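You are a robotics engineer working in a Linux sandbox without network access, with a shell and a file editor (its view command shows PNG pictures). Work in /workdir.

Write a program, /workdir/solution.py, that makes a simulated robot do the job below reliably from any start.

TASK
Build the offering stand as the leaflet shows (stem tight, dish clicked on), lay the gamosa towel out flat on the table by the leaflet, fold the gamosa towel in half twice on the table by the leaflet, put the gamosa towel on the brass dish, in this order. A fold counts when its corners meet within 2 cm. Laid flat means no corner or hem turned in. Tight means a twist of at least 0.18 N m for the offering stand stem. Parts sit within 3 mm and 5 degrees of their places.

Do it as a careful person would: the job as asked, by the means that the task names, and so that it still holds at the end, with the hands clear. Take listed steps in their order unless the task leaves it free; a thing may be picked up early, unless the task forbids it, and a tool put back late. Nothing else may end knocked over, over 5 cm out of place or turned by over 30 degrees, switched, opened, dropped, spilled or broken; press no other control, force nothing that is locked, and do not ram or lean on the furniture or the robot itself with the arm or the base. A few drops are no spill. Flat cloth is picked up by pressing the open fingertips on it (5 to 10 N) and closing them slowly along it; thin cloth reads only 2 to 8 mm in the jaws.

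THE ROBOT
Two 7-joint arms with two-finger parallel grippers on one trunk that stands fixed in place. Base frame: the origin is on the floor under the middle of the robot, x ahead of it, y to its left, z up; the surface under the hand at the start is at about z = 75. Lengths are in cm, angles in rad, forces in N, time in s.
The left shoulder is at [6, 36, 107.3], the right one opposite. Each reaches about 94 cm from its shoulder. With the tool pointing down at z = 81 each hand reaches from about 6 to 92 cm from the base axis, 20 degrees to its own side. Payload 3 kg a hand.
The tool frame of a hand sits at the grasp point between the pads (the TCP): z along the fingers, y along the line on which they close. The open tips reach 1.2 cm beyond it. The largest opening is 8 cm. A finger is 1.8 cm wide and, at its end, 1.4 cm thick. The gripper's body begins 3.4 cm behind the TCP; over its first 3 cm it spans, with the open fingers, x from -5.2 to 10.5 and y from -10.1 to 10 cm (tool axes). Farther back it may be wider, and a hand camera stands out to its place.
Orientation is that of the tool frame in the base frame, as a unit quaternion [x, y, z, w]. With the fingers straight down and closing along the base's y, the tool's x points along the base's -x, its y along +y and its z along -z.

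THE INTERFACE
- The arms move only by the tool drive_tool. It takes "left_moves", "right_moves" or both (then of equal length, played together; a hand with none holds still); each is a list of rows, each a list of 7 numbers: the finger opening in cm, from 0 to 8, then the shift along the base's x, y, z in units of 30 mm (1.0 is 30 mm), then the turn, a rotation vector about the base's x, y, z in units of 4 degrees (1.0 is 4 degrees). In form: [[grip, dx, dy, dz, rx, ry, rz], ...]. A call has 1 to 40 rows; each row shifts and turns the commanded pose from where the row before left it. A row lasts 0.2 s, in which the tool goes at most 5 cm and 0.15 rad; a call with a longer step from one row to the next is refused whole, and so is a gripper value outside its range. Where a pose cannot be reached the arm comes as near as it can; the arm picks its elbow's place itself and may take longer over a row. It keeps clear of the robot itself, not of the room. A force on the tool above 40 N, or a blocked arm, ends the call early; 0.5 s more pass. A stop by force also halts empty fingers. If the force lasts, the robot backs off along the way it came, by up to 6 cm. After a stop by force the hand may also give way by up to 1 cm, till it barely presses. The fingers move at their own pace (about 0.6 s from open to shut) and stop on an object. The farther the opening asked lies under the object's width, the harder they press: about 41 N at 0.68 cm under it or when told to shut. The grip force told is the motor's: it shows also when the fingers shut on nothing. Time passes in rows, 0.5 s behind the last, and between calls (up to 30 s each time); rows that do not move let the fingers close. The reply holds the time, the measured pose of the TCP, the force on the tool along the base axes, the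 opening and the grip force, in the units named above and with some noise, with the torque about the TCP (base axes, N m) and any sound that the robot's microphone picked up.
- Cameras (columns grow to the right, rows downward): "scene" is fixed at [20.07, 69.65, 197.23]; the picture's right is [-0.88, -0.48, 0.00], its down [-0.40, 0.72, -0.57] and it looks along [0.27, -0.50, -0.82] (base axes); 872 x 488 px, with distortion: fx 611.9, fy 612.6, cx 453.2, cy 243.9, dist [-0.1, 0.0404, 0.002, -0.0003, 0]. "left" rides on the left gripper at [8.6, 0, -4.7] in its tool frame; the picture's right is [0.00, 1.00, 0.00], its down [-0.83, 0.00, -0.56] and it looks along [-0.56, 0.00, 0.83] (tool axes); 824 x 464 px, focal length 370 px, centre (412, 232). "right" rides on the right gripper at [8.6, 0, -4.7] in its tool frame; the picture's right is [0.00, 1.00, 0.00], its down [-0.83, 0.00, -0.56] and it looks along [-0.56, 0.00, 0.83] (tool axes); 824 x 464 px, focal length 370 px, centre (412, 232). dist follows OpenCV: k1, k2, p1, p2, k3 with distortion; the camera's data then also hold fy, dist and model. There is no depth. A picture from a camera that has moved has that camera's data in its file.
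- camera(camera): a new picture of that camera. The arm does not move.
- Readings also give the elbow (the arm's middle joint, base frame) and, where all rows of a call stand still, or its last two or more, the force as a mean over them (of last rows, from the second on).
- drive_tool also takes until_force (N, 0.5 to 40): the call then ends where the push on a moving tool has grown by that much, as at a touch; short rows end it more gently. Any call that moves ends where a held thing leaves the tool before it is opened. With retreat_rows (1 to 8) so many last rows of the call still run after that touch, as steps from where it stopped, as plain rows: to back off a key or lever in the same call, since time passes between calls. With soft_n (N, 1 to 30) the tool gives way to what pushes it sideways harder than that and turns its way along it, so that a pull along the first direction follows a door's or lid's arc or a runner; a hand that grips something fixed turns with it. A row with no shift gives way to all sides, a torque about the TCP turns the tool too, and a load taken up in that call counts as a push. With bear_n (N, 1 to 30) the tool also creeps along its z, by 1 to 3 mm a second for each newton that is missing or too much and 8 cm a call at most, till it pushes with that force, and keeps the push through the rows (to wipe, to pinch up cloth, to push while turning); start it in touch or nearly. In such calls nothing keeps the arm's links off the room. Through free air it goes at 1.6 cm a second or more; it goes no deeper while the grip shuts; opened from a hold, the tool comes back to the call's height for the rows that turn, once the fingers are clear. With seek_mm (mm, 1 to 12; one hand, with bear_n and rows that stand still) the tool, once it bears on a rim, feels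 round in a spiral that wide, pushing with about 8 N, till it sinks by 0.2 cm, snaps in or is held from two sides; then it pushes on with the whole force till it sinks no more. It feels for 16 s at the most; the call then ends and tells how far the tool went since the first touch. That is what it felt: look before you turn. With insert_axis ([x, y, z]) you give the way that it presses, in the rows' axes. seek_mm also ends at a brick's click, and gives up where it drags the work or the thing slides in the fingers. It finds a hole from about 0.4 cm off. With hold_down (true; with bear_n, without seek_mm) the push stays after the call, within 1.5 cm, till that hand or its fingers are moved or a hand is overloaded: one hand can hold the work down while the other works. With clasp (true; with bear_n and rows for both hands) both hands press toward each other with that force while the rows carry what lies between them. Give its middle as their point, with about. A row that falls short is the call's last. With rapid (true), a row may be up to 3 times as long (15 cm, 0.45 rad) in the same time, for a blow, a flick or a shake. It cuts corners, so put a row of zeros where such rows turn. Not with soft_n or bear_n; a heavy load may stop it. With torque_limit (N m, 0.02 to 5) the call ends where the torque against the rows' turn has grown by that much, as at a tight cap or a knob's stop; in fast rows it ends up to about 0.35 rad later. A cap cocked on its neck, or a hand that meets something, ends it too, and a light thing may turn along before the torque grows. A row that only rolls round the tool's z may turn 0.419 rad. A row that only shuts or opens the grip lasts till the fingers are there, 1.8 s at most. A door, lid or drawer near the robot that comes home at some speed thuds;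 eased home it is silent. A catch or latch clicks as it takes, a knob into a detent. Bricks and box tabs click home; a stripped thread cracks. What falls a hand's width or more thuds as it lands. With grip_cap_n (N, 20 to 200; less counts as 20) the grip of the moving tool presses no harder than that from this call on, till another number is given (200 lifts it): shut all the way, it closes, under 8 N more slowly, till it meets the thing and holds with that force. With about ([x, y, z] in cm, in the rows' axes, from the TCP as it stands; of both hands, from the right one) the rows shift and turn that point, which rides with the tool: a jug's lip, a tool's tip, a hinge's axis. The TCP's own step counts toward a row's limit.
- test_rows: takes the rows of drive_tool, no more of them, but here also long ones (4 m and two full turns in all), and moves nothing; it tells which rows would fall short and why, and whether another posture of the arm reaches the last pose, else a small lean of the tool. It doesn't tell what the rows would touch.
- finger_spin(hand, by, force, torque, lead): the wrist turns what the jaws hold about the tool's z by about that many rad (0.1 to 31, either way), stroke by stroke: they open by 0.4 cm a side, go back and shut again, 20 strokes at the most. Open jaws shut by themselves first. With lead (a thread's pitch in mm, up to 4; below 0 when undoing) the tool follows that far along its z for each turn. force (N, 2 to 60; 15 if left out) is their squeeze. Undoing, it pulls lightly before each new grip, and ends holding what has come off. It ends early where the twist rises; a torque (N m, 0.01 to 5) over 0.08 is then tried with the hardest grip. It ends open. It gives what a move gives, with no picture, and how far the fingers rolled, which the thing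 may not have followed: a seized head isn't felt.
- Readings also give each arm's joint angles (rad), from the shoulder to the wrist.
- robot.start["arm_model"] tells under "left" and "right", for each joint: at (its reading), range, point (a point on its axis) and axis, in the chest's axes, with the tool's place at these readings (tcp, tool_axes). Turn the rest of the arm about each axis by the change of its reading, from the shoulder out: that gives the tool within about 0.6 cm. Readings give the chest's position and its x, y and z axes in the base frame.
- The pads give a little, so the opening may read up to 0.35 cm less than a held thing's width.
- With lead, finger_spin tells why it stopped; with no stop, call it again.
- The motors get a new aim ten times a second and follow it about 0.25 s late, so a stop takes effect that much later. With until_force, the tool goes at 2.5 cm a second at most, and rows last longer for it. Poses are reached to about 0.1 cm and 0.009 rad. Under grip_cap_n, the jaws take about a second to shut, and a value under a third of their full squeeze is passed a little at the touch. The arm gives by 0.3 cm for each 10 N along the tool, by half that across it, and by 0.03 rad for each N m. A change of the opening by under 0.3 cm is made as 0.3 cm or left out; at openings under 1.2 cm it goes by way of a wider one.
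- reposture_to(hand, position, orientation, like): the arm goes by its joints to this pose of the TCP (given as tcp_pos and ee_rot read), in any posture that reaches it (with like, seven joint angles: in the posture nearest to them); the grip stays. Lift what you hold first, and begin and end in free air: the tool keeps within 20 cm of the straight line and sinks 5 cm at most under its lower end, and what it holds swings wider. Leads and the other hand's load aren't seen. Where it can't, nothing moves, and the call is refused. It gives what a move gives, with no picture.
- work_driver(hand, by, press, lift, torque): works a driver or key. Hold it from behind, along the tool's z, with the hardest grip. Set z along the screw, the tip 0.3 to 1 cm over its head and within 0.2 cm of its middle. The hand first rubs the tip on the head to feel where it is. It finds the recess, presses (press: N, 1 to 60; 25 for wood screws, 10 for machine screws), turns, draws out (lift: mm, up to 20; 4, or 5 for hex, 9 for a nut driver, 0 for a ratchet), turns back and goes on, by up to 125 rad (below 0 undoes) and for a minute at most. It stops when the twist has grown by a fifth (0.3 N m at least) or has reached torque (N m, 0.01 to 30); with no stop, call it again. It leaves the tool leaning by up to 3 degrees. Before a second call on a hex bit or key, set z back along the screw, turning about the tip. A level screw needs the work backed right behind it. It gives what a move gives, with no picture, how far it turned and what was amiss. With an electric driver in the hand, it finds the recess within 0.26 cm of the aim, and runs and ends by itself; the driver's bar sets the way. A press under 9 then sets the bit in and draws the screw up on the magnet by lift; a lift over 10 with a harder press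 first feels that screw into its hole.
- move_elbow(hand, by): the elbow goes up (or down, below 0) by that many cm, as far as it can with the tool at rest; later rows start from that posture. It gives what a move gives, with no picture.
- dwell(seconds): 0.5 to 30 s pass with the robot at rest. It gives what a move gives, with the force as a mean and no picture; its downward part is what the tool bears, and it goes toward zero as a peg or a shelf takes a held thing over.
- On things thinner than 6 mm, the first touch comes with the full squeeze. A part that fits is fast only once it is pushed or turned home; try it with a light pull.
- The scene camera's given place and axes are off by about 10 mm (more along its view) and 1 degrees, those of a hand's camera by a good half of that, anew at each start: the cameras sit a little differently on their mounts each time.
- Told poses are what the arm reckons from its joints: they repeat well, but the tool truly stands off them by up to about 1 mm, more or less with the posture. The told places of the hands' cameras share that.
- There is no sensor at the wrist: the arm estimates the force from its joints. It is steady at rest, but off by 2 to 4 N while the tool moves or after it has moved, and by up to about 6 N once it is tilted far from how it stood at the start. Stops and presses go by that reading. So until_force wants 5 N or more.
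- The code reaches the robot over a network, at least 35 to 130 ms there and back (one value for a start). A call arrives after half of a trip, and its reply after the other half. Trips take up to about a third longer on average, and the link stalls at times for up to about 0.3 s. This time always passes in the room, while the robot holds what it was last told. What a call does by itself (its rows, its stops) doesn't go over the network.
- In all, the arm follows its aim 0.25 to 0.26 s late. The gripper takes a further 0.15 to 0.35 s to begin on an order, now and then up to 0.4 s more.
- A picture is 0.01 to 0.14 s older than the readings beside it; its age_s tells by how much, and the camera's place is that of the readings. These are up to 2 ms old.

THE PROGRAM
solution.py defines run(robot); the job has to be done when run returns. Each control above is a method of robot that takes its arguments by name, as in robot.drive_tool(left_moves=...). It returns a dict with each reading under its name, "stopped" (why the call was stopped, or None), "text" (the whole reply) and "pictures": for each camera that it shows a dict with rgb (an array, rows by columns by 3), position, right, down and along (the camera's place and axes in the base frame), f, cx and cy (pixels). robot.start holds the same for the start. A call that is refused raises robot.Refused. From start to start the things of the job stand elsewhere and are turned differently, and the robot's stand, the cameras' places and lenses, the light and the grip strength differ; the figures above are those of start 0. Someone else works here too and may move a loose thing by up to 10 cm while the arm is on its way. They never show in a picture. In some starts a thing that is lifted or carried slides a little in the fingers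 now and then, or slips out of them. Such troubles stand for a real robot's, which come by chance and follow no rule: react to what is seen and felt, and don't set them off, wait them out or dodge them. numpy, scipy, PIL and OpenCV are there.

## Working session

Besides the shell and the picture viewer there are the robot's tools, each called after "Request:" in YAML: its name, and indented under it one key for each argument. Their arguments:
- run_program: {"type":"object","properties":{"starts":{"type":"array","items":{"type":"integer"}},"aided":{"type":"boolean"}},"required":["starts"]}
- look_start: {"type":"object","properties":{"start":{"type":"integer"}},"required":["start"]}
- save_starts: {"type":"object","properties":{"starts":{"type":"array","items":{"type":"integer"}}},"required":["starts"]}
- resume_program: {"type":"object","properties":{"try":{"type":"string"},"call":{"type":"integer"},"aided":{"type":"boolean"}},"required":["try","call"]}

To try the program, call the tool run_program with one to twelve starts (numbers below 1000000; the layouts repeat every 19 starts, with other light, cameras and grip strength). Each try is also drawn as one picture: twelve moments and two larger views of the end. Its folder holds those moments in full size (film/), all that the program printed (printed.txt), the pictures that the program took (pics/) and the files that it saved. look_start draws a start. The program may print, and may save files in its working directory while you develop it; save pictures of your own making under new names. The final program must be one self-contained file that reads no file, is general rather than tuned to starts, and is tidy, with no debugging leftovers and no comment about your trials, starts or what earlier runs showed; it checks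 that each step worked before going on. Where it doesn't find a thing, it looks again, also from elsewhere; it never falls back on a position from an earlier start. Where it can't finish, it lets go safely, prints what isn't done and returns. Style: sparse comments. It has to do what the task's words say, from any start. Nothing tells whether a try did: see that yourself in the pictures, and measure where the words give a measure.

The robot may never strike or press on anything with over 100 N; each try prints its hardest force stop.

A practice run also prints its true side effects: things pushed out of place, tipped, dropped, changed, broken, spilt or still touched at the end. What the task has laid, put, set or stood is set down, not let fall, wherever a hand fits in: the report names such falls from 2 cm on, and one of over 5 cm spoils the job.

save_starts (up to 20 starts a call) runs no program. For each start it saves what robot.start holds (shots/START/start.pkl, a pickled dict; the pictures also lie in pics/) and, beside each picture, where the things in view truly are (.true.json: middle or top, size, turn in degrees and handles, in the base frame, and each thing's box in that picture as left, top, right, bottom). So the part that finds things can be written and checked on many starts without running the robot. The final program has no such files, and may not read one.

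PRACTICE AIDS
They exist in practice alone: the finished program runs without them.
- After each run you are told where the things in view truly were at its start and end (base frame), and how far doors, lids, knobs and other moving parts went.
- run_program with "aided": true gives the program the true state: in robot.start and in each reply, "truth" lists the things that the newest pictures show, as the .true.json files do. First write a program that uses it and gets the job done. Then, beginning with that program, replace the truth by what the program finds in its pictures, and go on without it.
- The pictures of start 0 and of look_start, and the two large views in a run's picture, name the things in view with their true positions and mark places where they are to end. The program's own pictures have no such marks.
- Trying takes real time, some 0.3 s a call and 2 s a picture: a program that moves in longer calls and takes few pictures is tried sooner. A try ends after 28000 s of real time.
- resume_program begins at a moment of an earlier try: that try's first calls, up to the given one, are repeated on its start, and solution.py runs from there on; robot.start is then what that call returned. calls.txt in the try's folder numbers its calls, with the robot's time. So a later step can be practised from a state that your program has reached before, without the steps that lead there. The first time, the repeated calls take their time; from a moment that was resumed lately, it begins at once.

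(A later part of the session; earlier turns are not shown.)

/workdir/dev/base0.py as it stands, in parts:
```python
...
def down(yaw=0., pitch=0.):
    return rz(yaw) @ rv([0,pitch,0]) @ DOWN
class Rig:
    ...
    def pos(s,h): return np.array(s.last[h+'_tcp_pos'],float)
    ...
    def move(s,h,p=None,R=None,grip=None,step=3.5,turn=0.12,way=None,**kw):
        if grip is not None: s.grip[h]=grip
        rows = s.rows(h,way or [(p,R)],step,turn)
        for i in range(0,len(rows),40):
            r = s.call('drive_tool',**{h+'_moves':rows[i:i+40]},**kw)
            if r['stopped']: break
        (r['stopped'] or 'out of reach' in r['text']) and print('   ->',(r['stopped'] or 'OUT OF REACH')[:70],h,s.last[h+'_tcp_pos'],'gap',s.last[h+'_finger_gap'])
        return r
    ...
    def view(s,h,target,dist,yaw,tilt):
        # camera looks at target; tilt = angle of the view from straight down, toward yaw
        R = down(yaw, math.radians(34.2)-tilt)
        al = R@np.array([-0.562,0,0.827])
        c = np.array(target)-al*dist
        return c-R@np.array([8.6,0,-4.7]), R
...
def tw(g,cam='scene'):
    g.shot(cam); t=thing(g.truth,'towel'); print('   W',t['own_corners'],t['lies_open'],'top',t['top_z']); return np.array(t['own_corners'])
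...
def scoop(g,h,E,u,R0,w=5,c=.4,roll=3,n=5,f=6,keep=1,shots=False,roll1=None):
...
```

View /workdir/tmp/a.png

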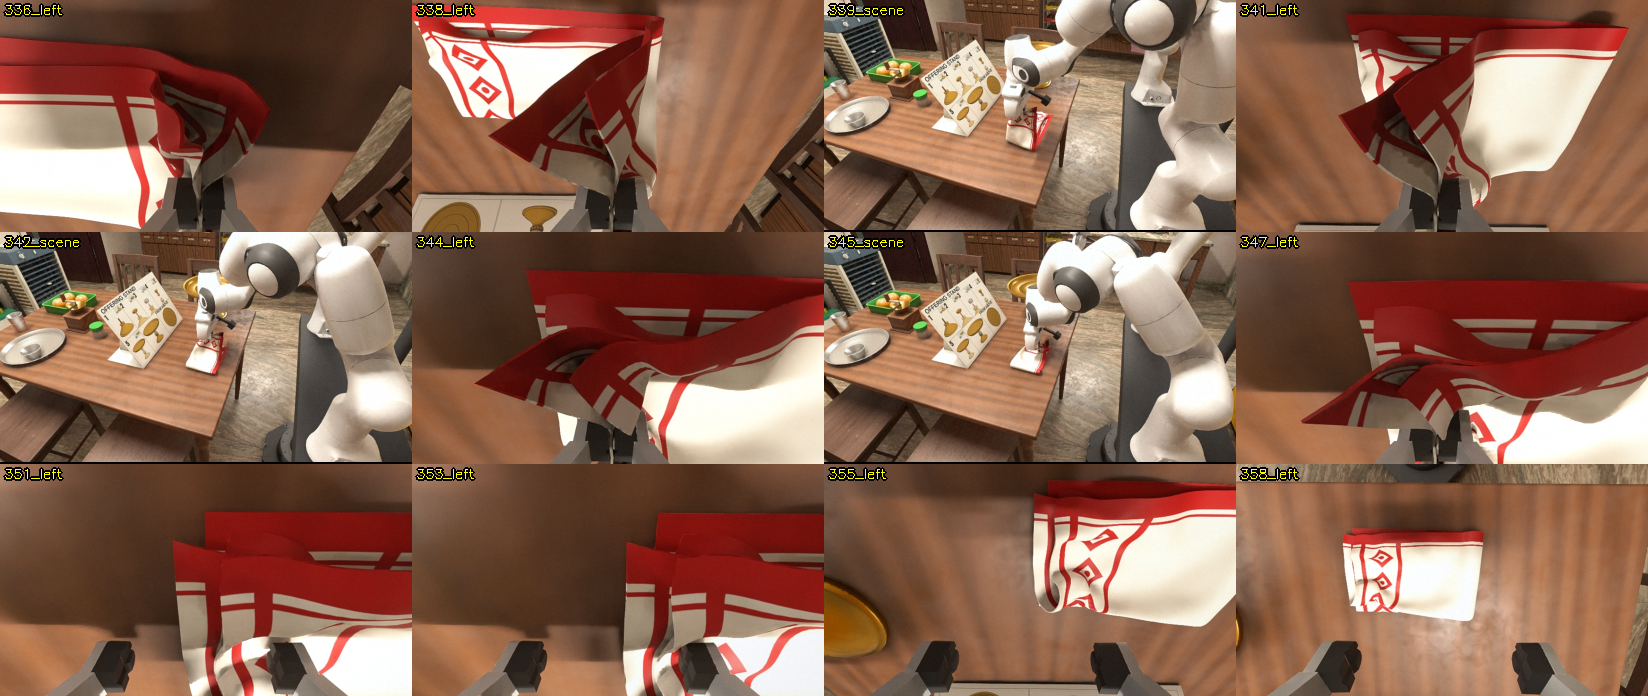

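```bash
cd /workdir; ls; ls dev runs | head -100
```

```text
dev
pics
runs
shots
solution.py
start0
tmp
dev:
base0.py
crop.py
e1.py
e10.py
e11.py
e12.py
e13.py
e14.py
e15.py
e16.py
e17.py
e18.py
e19.py
e2.py
e20.py
e21.py
e22.py
e23.py
e24.py
e25.py
e3.py
e4.py
e5.py
e6.py
e7.py
e8.py
e9.py
last.sh
mont.py

runs:
002_start2
003_start2
004_start2
005_start2
006_start2
007_start2
008_start2
009_start2
010_start2
011_start2
012_start2
013_start2
014_start2
015_start2
016_start2
017_start2
018_start2
019_start2
020_start2
021_start2
022_start2
023_start2
024_start2
025_start2
026_start2
027_start2
028_start2
029_start2
030_start2
031_start2
032_start2
033_start2
```

```bash
cd /workdir; cat dev/base0.py; echo ------; cat dev/e25.py; cat dev/last.sh; cat dev/crop.py; cat dev/mont.py
```

```text
import math, time, pickle
import numpy as np, cv2
from scipy.spatial.transform import Rotation as Rot

DOWN = np.array([[-1.,0,0],[0,1,0],[0,0,-1]])
def rz(a): return Rot.from_rotvec([0,0,a]).as_matrix()
def rv(v): return Rot.from_rotvec(v).as_matrix()
def down(yaw=0., pitch=0.):
    return rz(yaw) @ rv([0,pitch,0]) @ DOWN
class Rig:
    def __init__(s, robot):
        s.r = robot; s.last = robot.start
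        if 'left_tcp_pos' not in s.last: s.last = robot.dwell(seconds=0.5)
        s.grip = {h: (min(8., s.last[h+'_finger_gap']) if s.last[h+'_grip_force']<3 else 0) for h in ('left','right')}
        s.n = 0
    def pos(s,h): return np.array(s.last[h+'_tcp_pos'],float)
    def rot(s,h): return Rot.from_quat(s.last[h+'_ee_rot']).as_matrix()
    def call(s,name,**kw):
        t=time.time()
        r = getattr(s.r,name)(**kw)
        if 'left_tcp_pos' in r: s.last = r
        if r.get('truth'): s.truth = r
        if r.get('stopped') and 0: print(name, {k:(v if 'moves' not in k else len(v)) for k,v in kw.items()}, 'stopped', r.get('stopped'), 'pics', list(r.get('pictures',{}) or {}), 'dt %.1f'%(time.time()-t))
        return r
    def rows(s,h,way,step=3.5,turn=0.12,grip=None):
        p,R = s.pos(h), s.rot(h); out=[]
        g = s.grip[h] if grip is None else grip
        for q,Q in way:
            q = p if q is None else np.array(q,float); Q = R if Q is None else Q
            w = Rot.from_matrix(Q@R.T).as_rotvec()
            n = max(1,math.ceil(np.linalg.norm(q-p)/step),math.ceil(np.linalg.norm(w)/turn))
            out += [[g,*((q-p)/n/3),*(np.degrees(w)/n/4)]]*n
            p,R=q,Q
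        return [[float(x) for x in r] for r in out]
    def move(s,h,p=None,R=None,grip=None,step=3.5,turn=0.12,way=None,**kw):
        if grip is not None: s.grip[h]=grip
        rows = s.rows(h,way or [(p,R)],step,turn)
        for i in range(0,len(rows),40):
            r = s.call('drive_tool',**{h+'_moves':rows[i:i+40]},**kw)
            if r['stopped']: break
        (r['stopped'] or 'out of reach' in r['text']) and print('   ->',(r['stopped'] or 'OUT OF REACH')[:70],h,s.last[h+'_tcp_pos'],'gap',s.last[h+'_finger_gap'])
        return r
    def shot(s,cam,tag=None):
        r = s.call('camera',camera=cam)
        p = r['pictures'][cam]
        if tag: pickle.dump(dict(p,reply={k:v for k,v in r.items() if k!='pictures'}),open(tag+'.pkl','wb'))
        return p
    def view(s,h,target,dist,yaw,tilt):
        # camera looks at target; tilt = angle of the view from straight down, toward yaw
        R = down(yaw, math.radians(34.2)-tilt)
        al = R@np.array([-0.562,0,0.827])
        c = np.array(target)-al*dist
        return c-R@np.array([8.6,0,-4.7]), R
def thing(r,name):
    return [t for t in r['truth'] if t['name'].endswith(name)][0]
def brief(r,h):
    print('   #',(r['stopped'] or '')[:110],'|',*[r[h+'_'+k] for k in('tcp_pos','force','torque','finger_gap','grip_force')], {k:v for k,v in r.items() if not k.startswith(('left','right','chest','stopped')) and k not in('text','truth','pictures')})
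def tr(g,name):
    t=thing(g.truth,name); print('   T',name,t['centre'],t.get('yaw'),t.get('tilt'),t.get('foot_top_z')); return np.array(t['centre'])
def hold(g,h,grip,n=1,**kw):
    g.grip[h]=grip
    r=g.call('drive_tool',**{h+'_moves':[[grip,0,0,0,0,0,0]]*n},**kw); brief(r,h); return r
def move2(g,L=None,R=None,step=3.0,turn=0.12,**kw):
    # L,R: lists of (p,Rot) of equal length
    cur={h:(g.pos(h),g.rot(h)) for h in ('left','right')}; rows={'left':[],'right':[]}
    for a,b in zip(L,R):
        d={}
        for h,(q,Q) in (('left',a),('right',b)):
            p,P=cur[h]; q=p if q is None else np.array(q,float); Q=P if Q is None else Q
            d[h]=(q-p,Rot.from_matrix(Q@P.T).as_rotvec()); cur[h]=(q,Q)
        n=max(1,*[math.ceil(max(np.linalg.norm(v)/step,np.linalg.norm(w)/turn)) for v,w in d.values()])
        for h,(v,w) in d.items(): rows[h]+=[[float(x) for x in (g.grip[h],*(v/n/3),*(np.degrees(w)/n/4))]]*n
    for i in range(0,len(rows['left']),40):
        r=g.call('drive_tool',left_moves=rows['left'][i:i+40],right_moves=rows['right'][i:i+40],**kw)
        if r['stopped']: break
    print('   =>',(r['stopped'] or '')[:70],'OOR'*('out of reach' in r['text']),*[r[h+'_'+k] for h in('left','right') for k in('tcp_pos','force','finger_gap')])
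    return r
def tw(g,cam='scene'):
    g.shot(cam); t=thing(g.truth,'towel'); print('   W',t['own_corners'],t['lies_open'],'top',t['top_z']); return np.array(t['own_corners'])
def pinch(g,h,p,R,gap=3,z0=81,f=7):
    g.move(h,[p[0],p[1],max(z0+4,g.pos(h)[2])],R,grip=gap); g.move(h,[p[0],p[1],z0],R)
    g.move(h,[p[0],p[1],75],R,step=0.5,until_force=6)
    r=g.call('drive_tool',**{h+'_moves':[[0,0,0,0,0,0,0]]*6},bear_n=f); g.grip[h]=0; brief(r,h)
SH={'left':np.array([6,36,107.3]),'right':np.array([6,-36,107.3])}
def span(h,p,R):
    v=np.array(p)-20.7*R[:,2]-SH[h]; a=v@R[:,2]
    return math.hypot(a,np.linalg.norm(v-a*R[:,2])-8.8)
def lean(h,p,R,lim=68):
    d=np.array(p)-SH[h]; ax=np.cross(d,[0,0,1]); ax/=np.linalg.norm(ax)
    for t in range(0,75,3):
        Q=rv(ax*math.radians(t))@R
        if span(h,p,Q)<lim: break
    return np.array(p,float),Q
def pinch2(g,h,p,R,gap=3,seq=None,f=7,z0=78.5,uf=6,**kw):
    g.move(h,[p[0],p[1],max(z0,g.pos(h)[2])],R,grip=gap); g.move(h,[p[0],p[1],z0],R)
    r=g.move(h,[p[0],p[1],75],R,step=0.5,until_force=uf); z=g.pos(h)[2]
    if seq is None: seq=[0]*6
    r=g.call('drive_tool',**{h+'_moves':[[float(s),0,0,0,0,0,0] for s in seq]},bear_n=f,**kw); g.grip[h]=0; brief(r,h)
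    return r[h+'_finger_gap']
def slow(a,n,end=1.3): return [a]*2+[float(x) for x in np.linspace(a,end,n)[1:]]+[0]*4
def both(g,l,r,n=1,**kw):
    g.grip['left']=l; g.grip['right']=r
    q=g.call('drive_tool',left_moves=[[l,0,0,0,0,0,0]]*n,right_moves=[[r,0,0,0,0,0,0]]*n,**kw); brief(q,'left'); brief(q,'right')
def overview(g,c=(60,18,75),d=40):
    g.move('left',[g.pos('left')[0],g.pos('left')[1],100],grip=8)
    g.move('left',*g.view('left',c,d,0,math.radians(10)),grip=8); k=tw(g,'left')
    print('   pairs',np.round([k[2]-k[1],k[3]-k[0],k[2]-k[3],k[1]-k[0]],1).tolist()); return k
def unpinch(g,h,gap=4,f=5):
    p=g.pos(h); g.move(h,[p[0],p[1],75],step=0.4,until_force=5)
    r=g.call('drive_tool',**{h+'_moves':[[gap/2,0,0,0,0,0,0],[gap,0,0,0,0,0,0]]},bear_n=f); g.grip[h]=gap; brief(r,h)
    g.move(h,g.pos(h)+[0,0,4],step=1.5)
def tension(g,want=2.5,n=8,d=0.3):
    for i in range(n):
        u=g.pos('left')-g.pos('right'); u/=np.linalg.norm(u)
        f=(np.array(g.last['right_force'])-np.array(g.last['left_force']))@u/2
        print('   tension %.1f at %.1f'%(f,np.linalg.norm(g.pos('left')-g.pos('right'))))
        if f>want: break
        g.call('drive_tool',left_moves=[[0,*(u*d/3),0,0,0],[0]*7],right_moves=[[0,*(-u*d/3),0,0,0],[0]*7])
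def unpinch2(g,pl,pr,z,gap=4,n=4,**kw):
    move2(g,[([*g.pos('left')[:2],z],None)],[([*g.pos('right')[:2],z],None)],step=.5)
    dl=(np.array(pl)-g.pos('left')[:2])/n/3; dr=(np.array(pr)-g.pos('right')[:2])/n/3
    gs=np.linspace(0,gap,n+1)[1:]
    q=g.call('drive_tool',left_moves=[[float(x) for x in (s,*dl,0,0,0,0)] for s in gs],right_moves=[[float(x) for x in (s,*dr,0,0,0,0)] for s in gs],**kw)
    g.grip['left']=g.grip['right']=gap; brief(q,'left'); brief(q,'right')
def scoop(g,h,E,u,R0,w=5,c=.4,roll=3,n=5,f=6,keep=1,shots=False,roll1=None):
    u=np.array([*u,0.]); ax=np.cross(u,[0,0,1]); R=rv(ax*math.radians(roll))@R0
    p=np.array([*E,0.])+u*(w/2-c)
    g.move(h,[*p[:2],max(g.pos(h)[2],80)],R,grip=w); g.move(h,[*p[:2],78.5]); g.move(h,[*p[:2],75],step=.5,until_force=5)
    if shots: g.shot(h)
    gs=list(np.linspace(w,1.3,n)[1:])+[0]; prev=w
    for s in gs:
        d=u*(prev-s)/2*keep/3; prev=s
        r=g.call('drive_tool',**{h+'_moves':[[float(x) for x in (s,*(d/2),0,0,0)]]*2+[[float(s),0,0,0,0,0,0]]*(1 if s else 3)},bear_n=f)
        if shots: g.shot(h)
    g.grip[h]=0; brief(r,h)
def unscoop(g,h,u,w=5,n=4,f=4):
    u=np.array([*u,0.]); p=g.pos(h); g.move(h,[p[0],p[1],75],step=.4,until_force=5)
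    prev=0.4
    for s in np.linspace(0,w,n+1)[1:]:
        d=u*(prev-s)/2/3; prev=s
        r=g.call('drive_tool',**{h+'_moves':[[float(x) for x in (s,*(d/2),0,0,0)]]*2+[[float(s),0,0,0,0,0,0]]},bear_n=f)
    g.grip[h]=w; brief(r,h)
def letgo(g,h,u,R0,w=5,roll=-8,n=3,pin=True):
    u=np.array([*u,0.]); R=rv(np.cross(u,[0,0,1])*math.radians(roll))@R0
    p=g.pos(h); g.move(h,p,R)
    if pin: g.move(h,[p[0],p[1],p[2]-3],step=.3,until_force=5); g.move(h,g.pos(h)+[0,0,.08])
    prev=0.4; rows=[]
    for s in np.linspace(0,w,n+1)[1:]:
        d=u*(prev-s)/2/3+np.array([0,0,(s-prev)/2*math.sin(math.radians(-roll))/3]); prev=s
        rows+=[[float(x) for x in (s,*(d/2),0,0,0)]]*2+[[float(s),0,0,0,0,0,0]]
    r=g.call('drive_tool',**{h+'_moves':rows}); g.grip[h]=w; brief(r,h)
------
def run(robot):
    g = Rig(robot); g.truth=robot.start
    rad=math.radians; h='left'
    g.move('right',[45,-30,110],down(0),grip=8)
    k=tw(g,'left'); E=k[1,:2]+[5.8,0]
    scoop(g,h,E,(0,-1),down(0),w=3.6,n=4); R=down(0); X=E[0]
    g.move(h,g.pos(h)+[0,0,2],step=1); k=tw(g,h)
    a=g.pos(h)[:2]; c=(k[0,:2]+k[3,:2])/2; b=c+[5.8,3.4]
    def pose(t):
        s=(1-math.cos(t*math.pi))/2
        return [*(a+(b-a)*s),78.3+13*math.sin(t*math.pi)], R
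    for ts in ((.1,.2,.3,.4,.5),(.6,.7,.8),(.9,1)):
        g.move(h,way=[pose(t) for t in ts],step=1.5); tw(g,h); g.shot('scene')
    g.move(h,[*b,77.1],step=.5); brief(g.last,h); tw(g,h)
    for s,d in ((2,-.8),(4,-1),(7,-1.5)):
        g.move(h,g.pos(h)+[0,d,0],grip=s,step=.5)
    tw(g,h)
    g.move(h,g.pos(h)+[0,-1.5,0],step=.5); tw(g,h)
    g.move(h,g.pos(h)+[0,0,10]); tw(g,h)
    overview(g,(57,10,75),30)
#!/bin/bash
# last.sh N cols width [pattern] : montage of the last N pictures of the newest run
d=$(ls -d /workdir/runs/*/ | sort | tail -1); cd $d/pics
python3 /workdir/dev/mont.py /workdir/tmp/a.png $2 $3 $(ls *${4}.png | grep -v ^000 | sort -n | tail -$1)
import sys,glob,cv2,numpy as np
n,cols=int(sys.argv[1]),int(sys.argv[2]); x0,x1,y0,y1=map(int,sys.argv[3:7]); s=float(sys.argv[7]) if len(sys.argv)>7 else 1
d=sorted(glob.glob('/workdir/runs/*/'))[-1]
fs=sorted([f for f in glob.glob(d+'pics/*.png') if 'scene' not in f],key=lambda f:int(f.split('/')[-1].split('_')[0]))[-n:]
ims=[cv2.resize(cv2.imread(f)[y0:y1,x0:x1],None,fx=s,fy=s,interpolation=cv2.INTER_AREA) for f in fs]
for f,a in zip(fs,ims): cv2.putText(a,f.split('/')[-1][:-4],(4,14),0,.45,(0,255,255),1)
while len(ims)%cols: ims.append(ims[0]*0)
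cv2.imwrite('/workdir/tmp/a.png',np.vstack([np.hstack(ims[i:i+cols]) for i in range(0,len(ims),cols)]))
import sys,cv2,numpy as np
out=sys.argv[1]; cols=int(sys.argv[2]); w=int(sys.argv[3]); fs=sys.argv[4:]
ims=[]
for f in fs:
    a=cv2.imread(f); 
    if not ims: h=int(round(a.shape[0]*w/a.shape[1]))
    s=min(w/a.shape[1],h/a.shape[0])
    a=cv2.resize(a,(int(a.shape[1]*s),int(a.shape[0]*s)),interpolation=cv2.INTER_AREA if s<1 else cv2.INTER_CUBIC)
    b=np.zeros((h,w,3),np.uint8); b[:a.shape[0],:a.shape[1]]=a
    p=f.split('/'); lab=(p[-3][-10:]+' ' if len(p)>2 else '')+p[-1][:-4]
    cv2.putText(b,lab,(4,14),0,.45,(0,0,0),3);cv2.putText(b,lab,(4,14),0,.45,(0,255,255),1); ims.append(b)
while len(ims)%cols: ims.append(ims[0]*0)
cv2.imwrite(out,np.vstack([np.hstack(ims[i:i+cols]) for i in range(0,len(ims),cols)]))
```

View /workdir/start0/pics/000_scene.png

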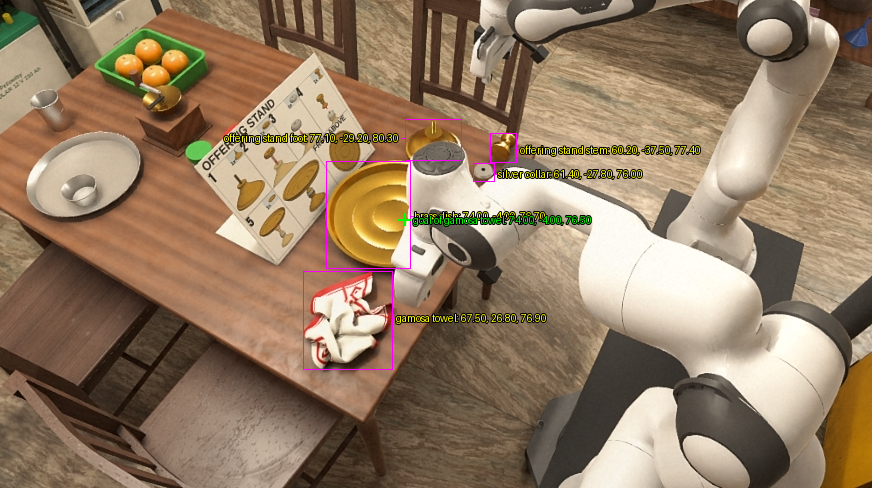

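```bash
cd /workdir; ls runs/033_start2 runs/033_start2/pics; cat runs/033_start2/printed.txt | tail -40; bash dev/last.sh 9 3 560 left; cat shots/2/pics/000_scene.true.json | head -150
```

```text
runs/033_start2:
calls.txt
film
film.png
pics
printed.txt
solution.py

runs/033_start2/pics:
325_left.json
325_left.png
327_left.json
327_left.png
336_left.json
336_left.png
338_left.json
338_left.png
339_scene.json
339_scene.png
341_left.json
341_left.png
342_scene.json
342_scene.png
344_left.json
344_left.png
345_scene.json
345_scene.png
347_left.json
347_left.png
351_left.json
351_left.png
353_left.json
353_left.png
355_left.json
355_left.png
358_left.json
358_left.png
   W [[49.3, -4.7, 75.5], [50.8, 36.9, 75.1], [50.9, 36.3, 76.1], [50.9, -4.4, 75.3]] 0.52 top 76.9
   -> stopped in row 6 (left hand): the force on the tool changed by as much left [56.61, 35.44, 76.35] gap 3.66
   #  | [56.68, 33.67, 76.43] [-0.7, 1.5, 7.8] [0.03, -0.04, 0.09] 0.26 41.8 {'clock': 409.3}
   W [[49.3, -4.0, 75.5], [51.3, 35.7, 78.2], [51.2, 33.4, 80.0], [50.9, -3.7, 75.3]] 0.49 top 80.0
   W [[49.3, -4.0, 75.4], [50.5, 15.8, 90.9], [51.4, 13.1, 92.0], [50.5, -3.3, 75.3]] 0.32 top 92.2
   W [[49.3, -4.0, 75.4], [50.6, 1.5, 85.2], [50.7, 0.2, 86.3], [50.5, -3.3, 75.3]] 0.26 top 86.8
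   W [[49.2, -4.0, 75.1], [52.7, -2.2, 77.8], [51.5, -4.4, 79.2], [50.3, -3.3, 75.3]] 0.25 top 79.5
   #  | [55.93, -0.55, 77.1] [-1.9, -1.2, -0.7] [0.14, -0.14, 0.0] 0.26 42.0 {'clock': 421.0}
   W [[49.4, -3.7, 75.1], [53.0, -2.0, 76.9], [52.4, -4.3, 78.7], [50.4, -2.8, 75.3]] 0.25 top 78.7
   W [[49.3, -3.7, 75.1], [50.7, -3.1, 76.2], [50.2, -4.8, 75.6], [50.0, -2.7, 75.3]] 0.26 top 78.6
   W [[49.3, -3.7, 75.1], [50.6, -3.1, 76.2], [50.2, -4.8, 75.6], [50.1, -2.7, 75.3]] 0.26 top 78.6
   W [[49.3, -3.7, 75.1], [50.6, -3.1, 76.2], [50.2, -4.8, 75.6], [50.0, -2.7, 75.3]] 0.26 top 78.6
   W [[49.3, -3.7, 75.1], [50.6, -3.1, 76.2], [50.2, -4.8, 75.6], [50.0, -2.7, 75.3]] 0.26 top 78.6
   pairs [[-0.4, -1.7, -0.6], [0.7, 1.0, 0.2], [0.2, -2.1, 0.3], [1.3, 0.6, 1.1]]
{"time_s": 0.0, "things": [{"name": "offering stand foot", "centre": [65.0, -30.5, 80.3], "size": [15.0, 15.0, 10.7], "yaw": -90.0, "tilt": 0, "foot_top_z": [75.0, 85.7], "box": [425, 141, 481, 190]}, {"name": "petal ring", "centre": [48.4, -17.5, 75.6], "size": [5.5, 5.2, 1.2], "yaw": 8.0, "tilt": 0, "foot_top_z": [75.0, 76.2], "box": [491, 203, 513, 219]}, {"name": "silver collar", "centre": [50.0, -28.1, 76.0], "size": [5.5, 5.2, 2.0], "yaw": 5.0, "tilt": 0, "foot_top_z": [75.0, 77.0], "box": [494, 179, 516, 194]}, {"name": "offering stand stem", "centre": [49.0, -37.4, 77.4], "size": [5.4, 5.4, 6.6], "yaw": -170.0, "tilt": 84, "foot_top_z": [73.4, 81.5], "box": [504, 153, 526, 179]}, {"name": "brass dish", "centre": [64.0, -4.0, 76.7], "size": [32.0, 32.0, 3.5], "yaw": -90.0, "tilt": 0, "foot_top_z": [75.0, 78.5], "box": [350, 184, 493, 272]}, {"name": "gamosa towel", "centre": [57.5, 26.8, 76.9], "corners": [[49.3, 21.9, 75.5], [60.0, 12.0, 76.1], [67.6, 24.8, 76.0], [56.1, 37.3, 76.1]], "top_z": 81.8, "own_corners":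 [[51.3, 30.7, 76.1], [51.1, 17.8, 78.3], [60.0, 12.0, 76.1], [63.4, 31.8, 75.1]], "lies_open": 0.28, "box": [348, 278, 450, 382]}, {"name": "table by the leaflet", "top": [64.5, 0.0, 75.0], "size": [84.0, 44.0], "yaw": -90.0}, {"name": "brass dish", "top": [64.0, -4.0, 76.5], "size": [27.0, 27.0], "yaw": -90.0}, {"name": "offering stand leaflet", "centre": [90.0, 0.0, 88.3], "size": [42.0, 19.3, 26.5], "yaw": -90.0, "tilt": 0, "foot_top_z": [75.0, 101.5], "box": [203, 113, 388, 291]}]}
```

View /workdir/tmp/a.png

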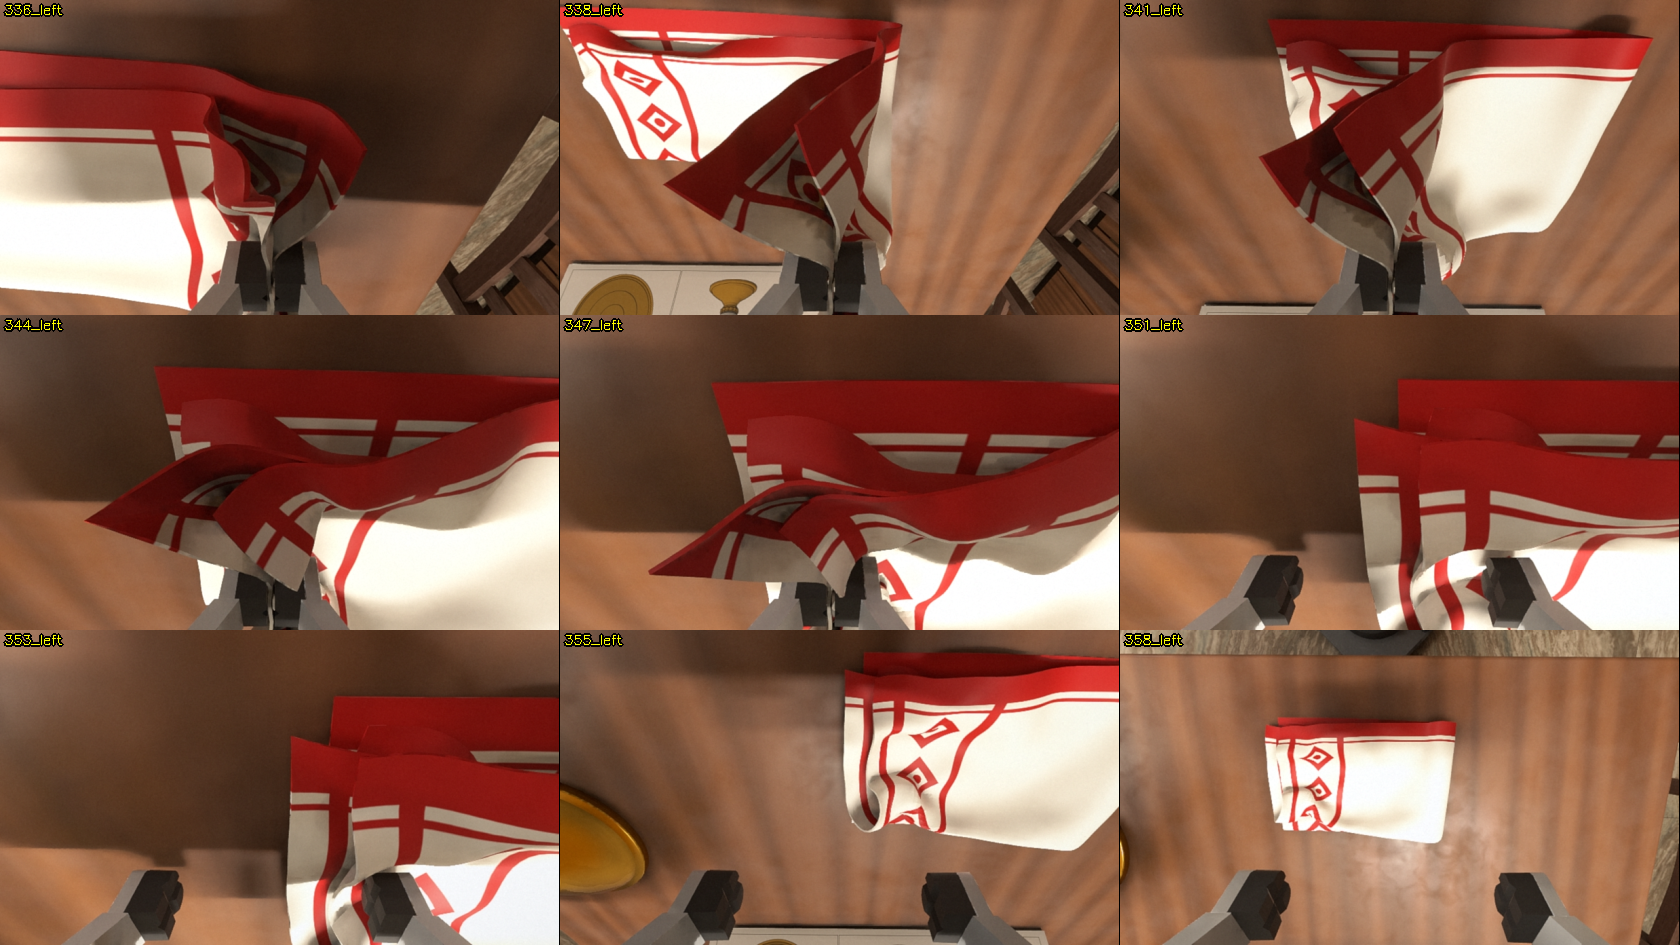

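```bash
cd /workdir/dev
cat >> base0.py <<'E'
def spread(k):
    d=np.linalg.norm(k[:,None]-k[None],axis=2); print('   SPREAD %.2f'%d.max(), np.round(k-k.mean(0),1).tolist())
E
cat > e26.py <<'E'
def run(robot):
    g = Rig(robot); g.truth=robot.start
    rad=math.radians; h='right'
    g.move('left',[45,35,110],down(0),grip=8)
    g.move(h,[50,8,100],down(0)); k=tw(g,h); spread(k)
    g.move(h,[56,14,84],down(0))
    scoop(g,h,(56,16.3),(0,-1),down(0),w=4.5,n=4); R=down(0)
    g.move(h,g.pos(h)+[0,0,2],step=1); k=tw(g,h); spread(k)
    g.move(h,way=[([56,10,88],R),([56,4,97],R),([56,0,104],R)],step=1.5); k=tw(g,'scene'); spread(k)
    g.move(h,way=[([56,0,116],R),([65,-39,116],R)],step=2); k=tw(g,'scene'); spread(k)
    g.move('left',*g.view('left',(65,-30,98),45,rad(-70),rad(55)))
    g.move(h,way=[([65,-42,113],R)],step=1.5); k=tw(g,'left'); spread(k)
    for q in ([65,-37,108],[65,-30,101],[65,-24.5,96],[65,-22,93.5]):
        g.move(h,q,R,step=1.2); k=tw(g,'left'); spread(k)
    for s,d in ((2,.8),(4,1),(6,1.)):
        g.move(h,g.pos(h)+[0,d,0],grip=s,step=.5)
    g.move(h,g.pos(h)+[0,0,8]); k=tw(g,'left'); spread(k)
    g.move(h,*g.view(h,(65,-30,92),30,0,rad(15)),grip=8); k=tw(g,h); spread(k)
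E
cat base0.py e26.py > ../solution.py
```

```text
(no output)
```

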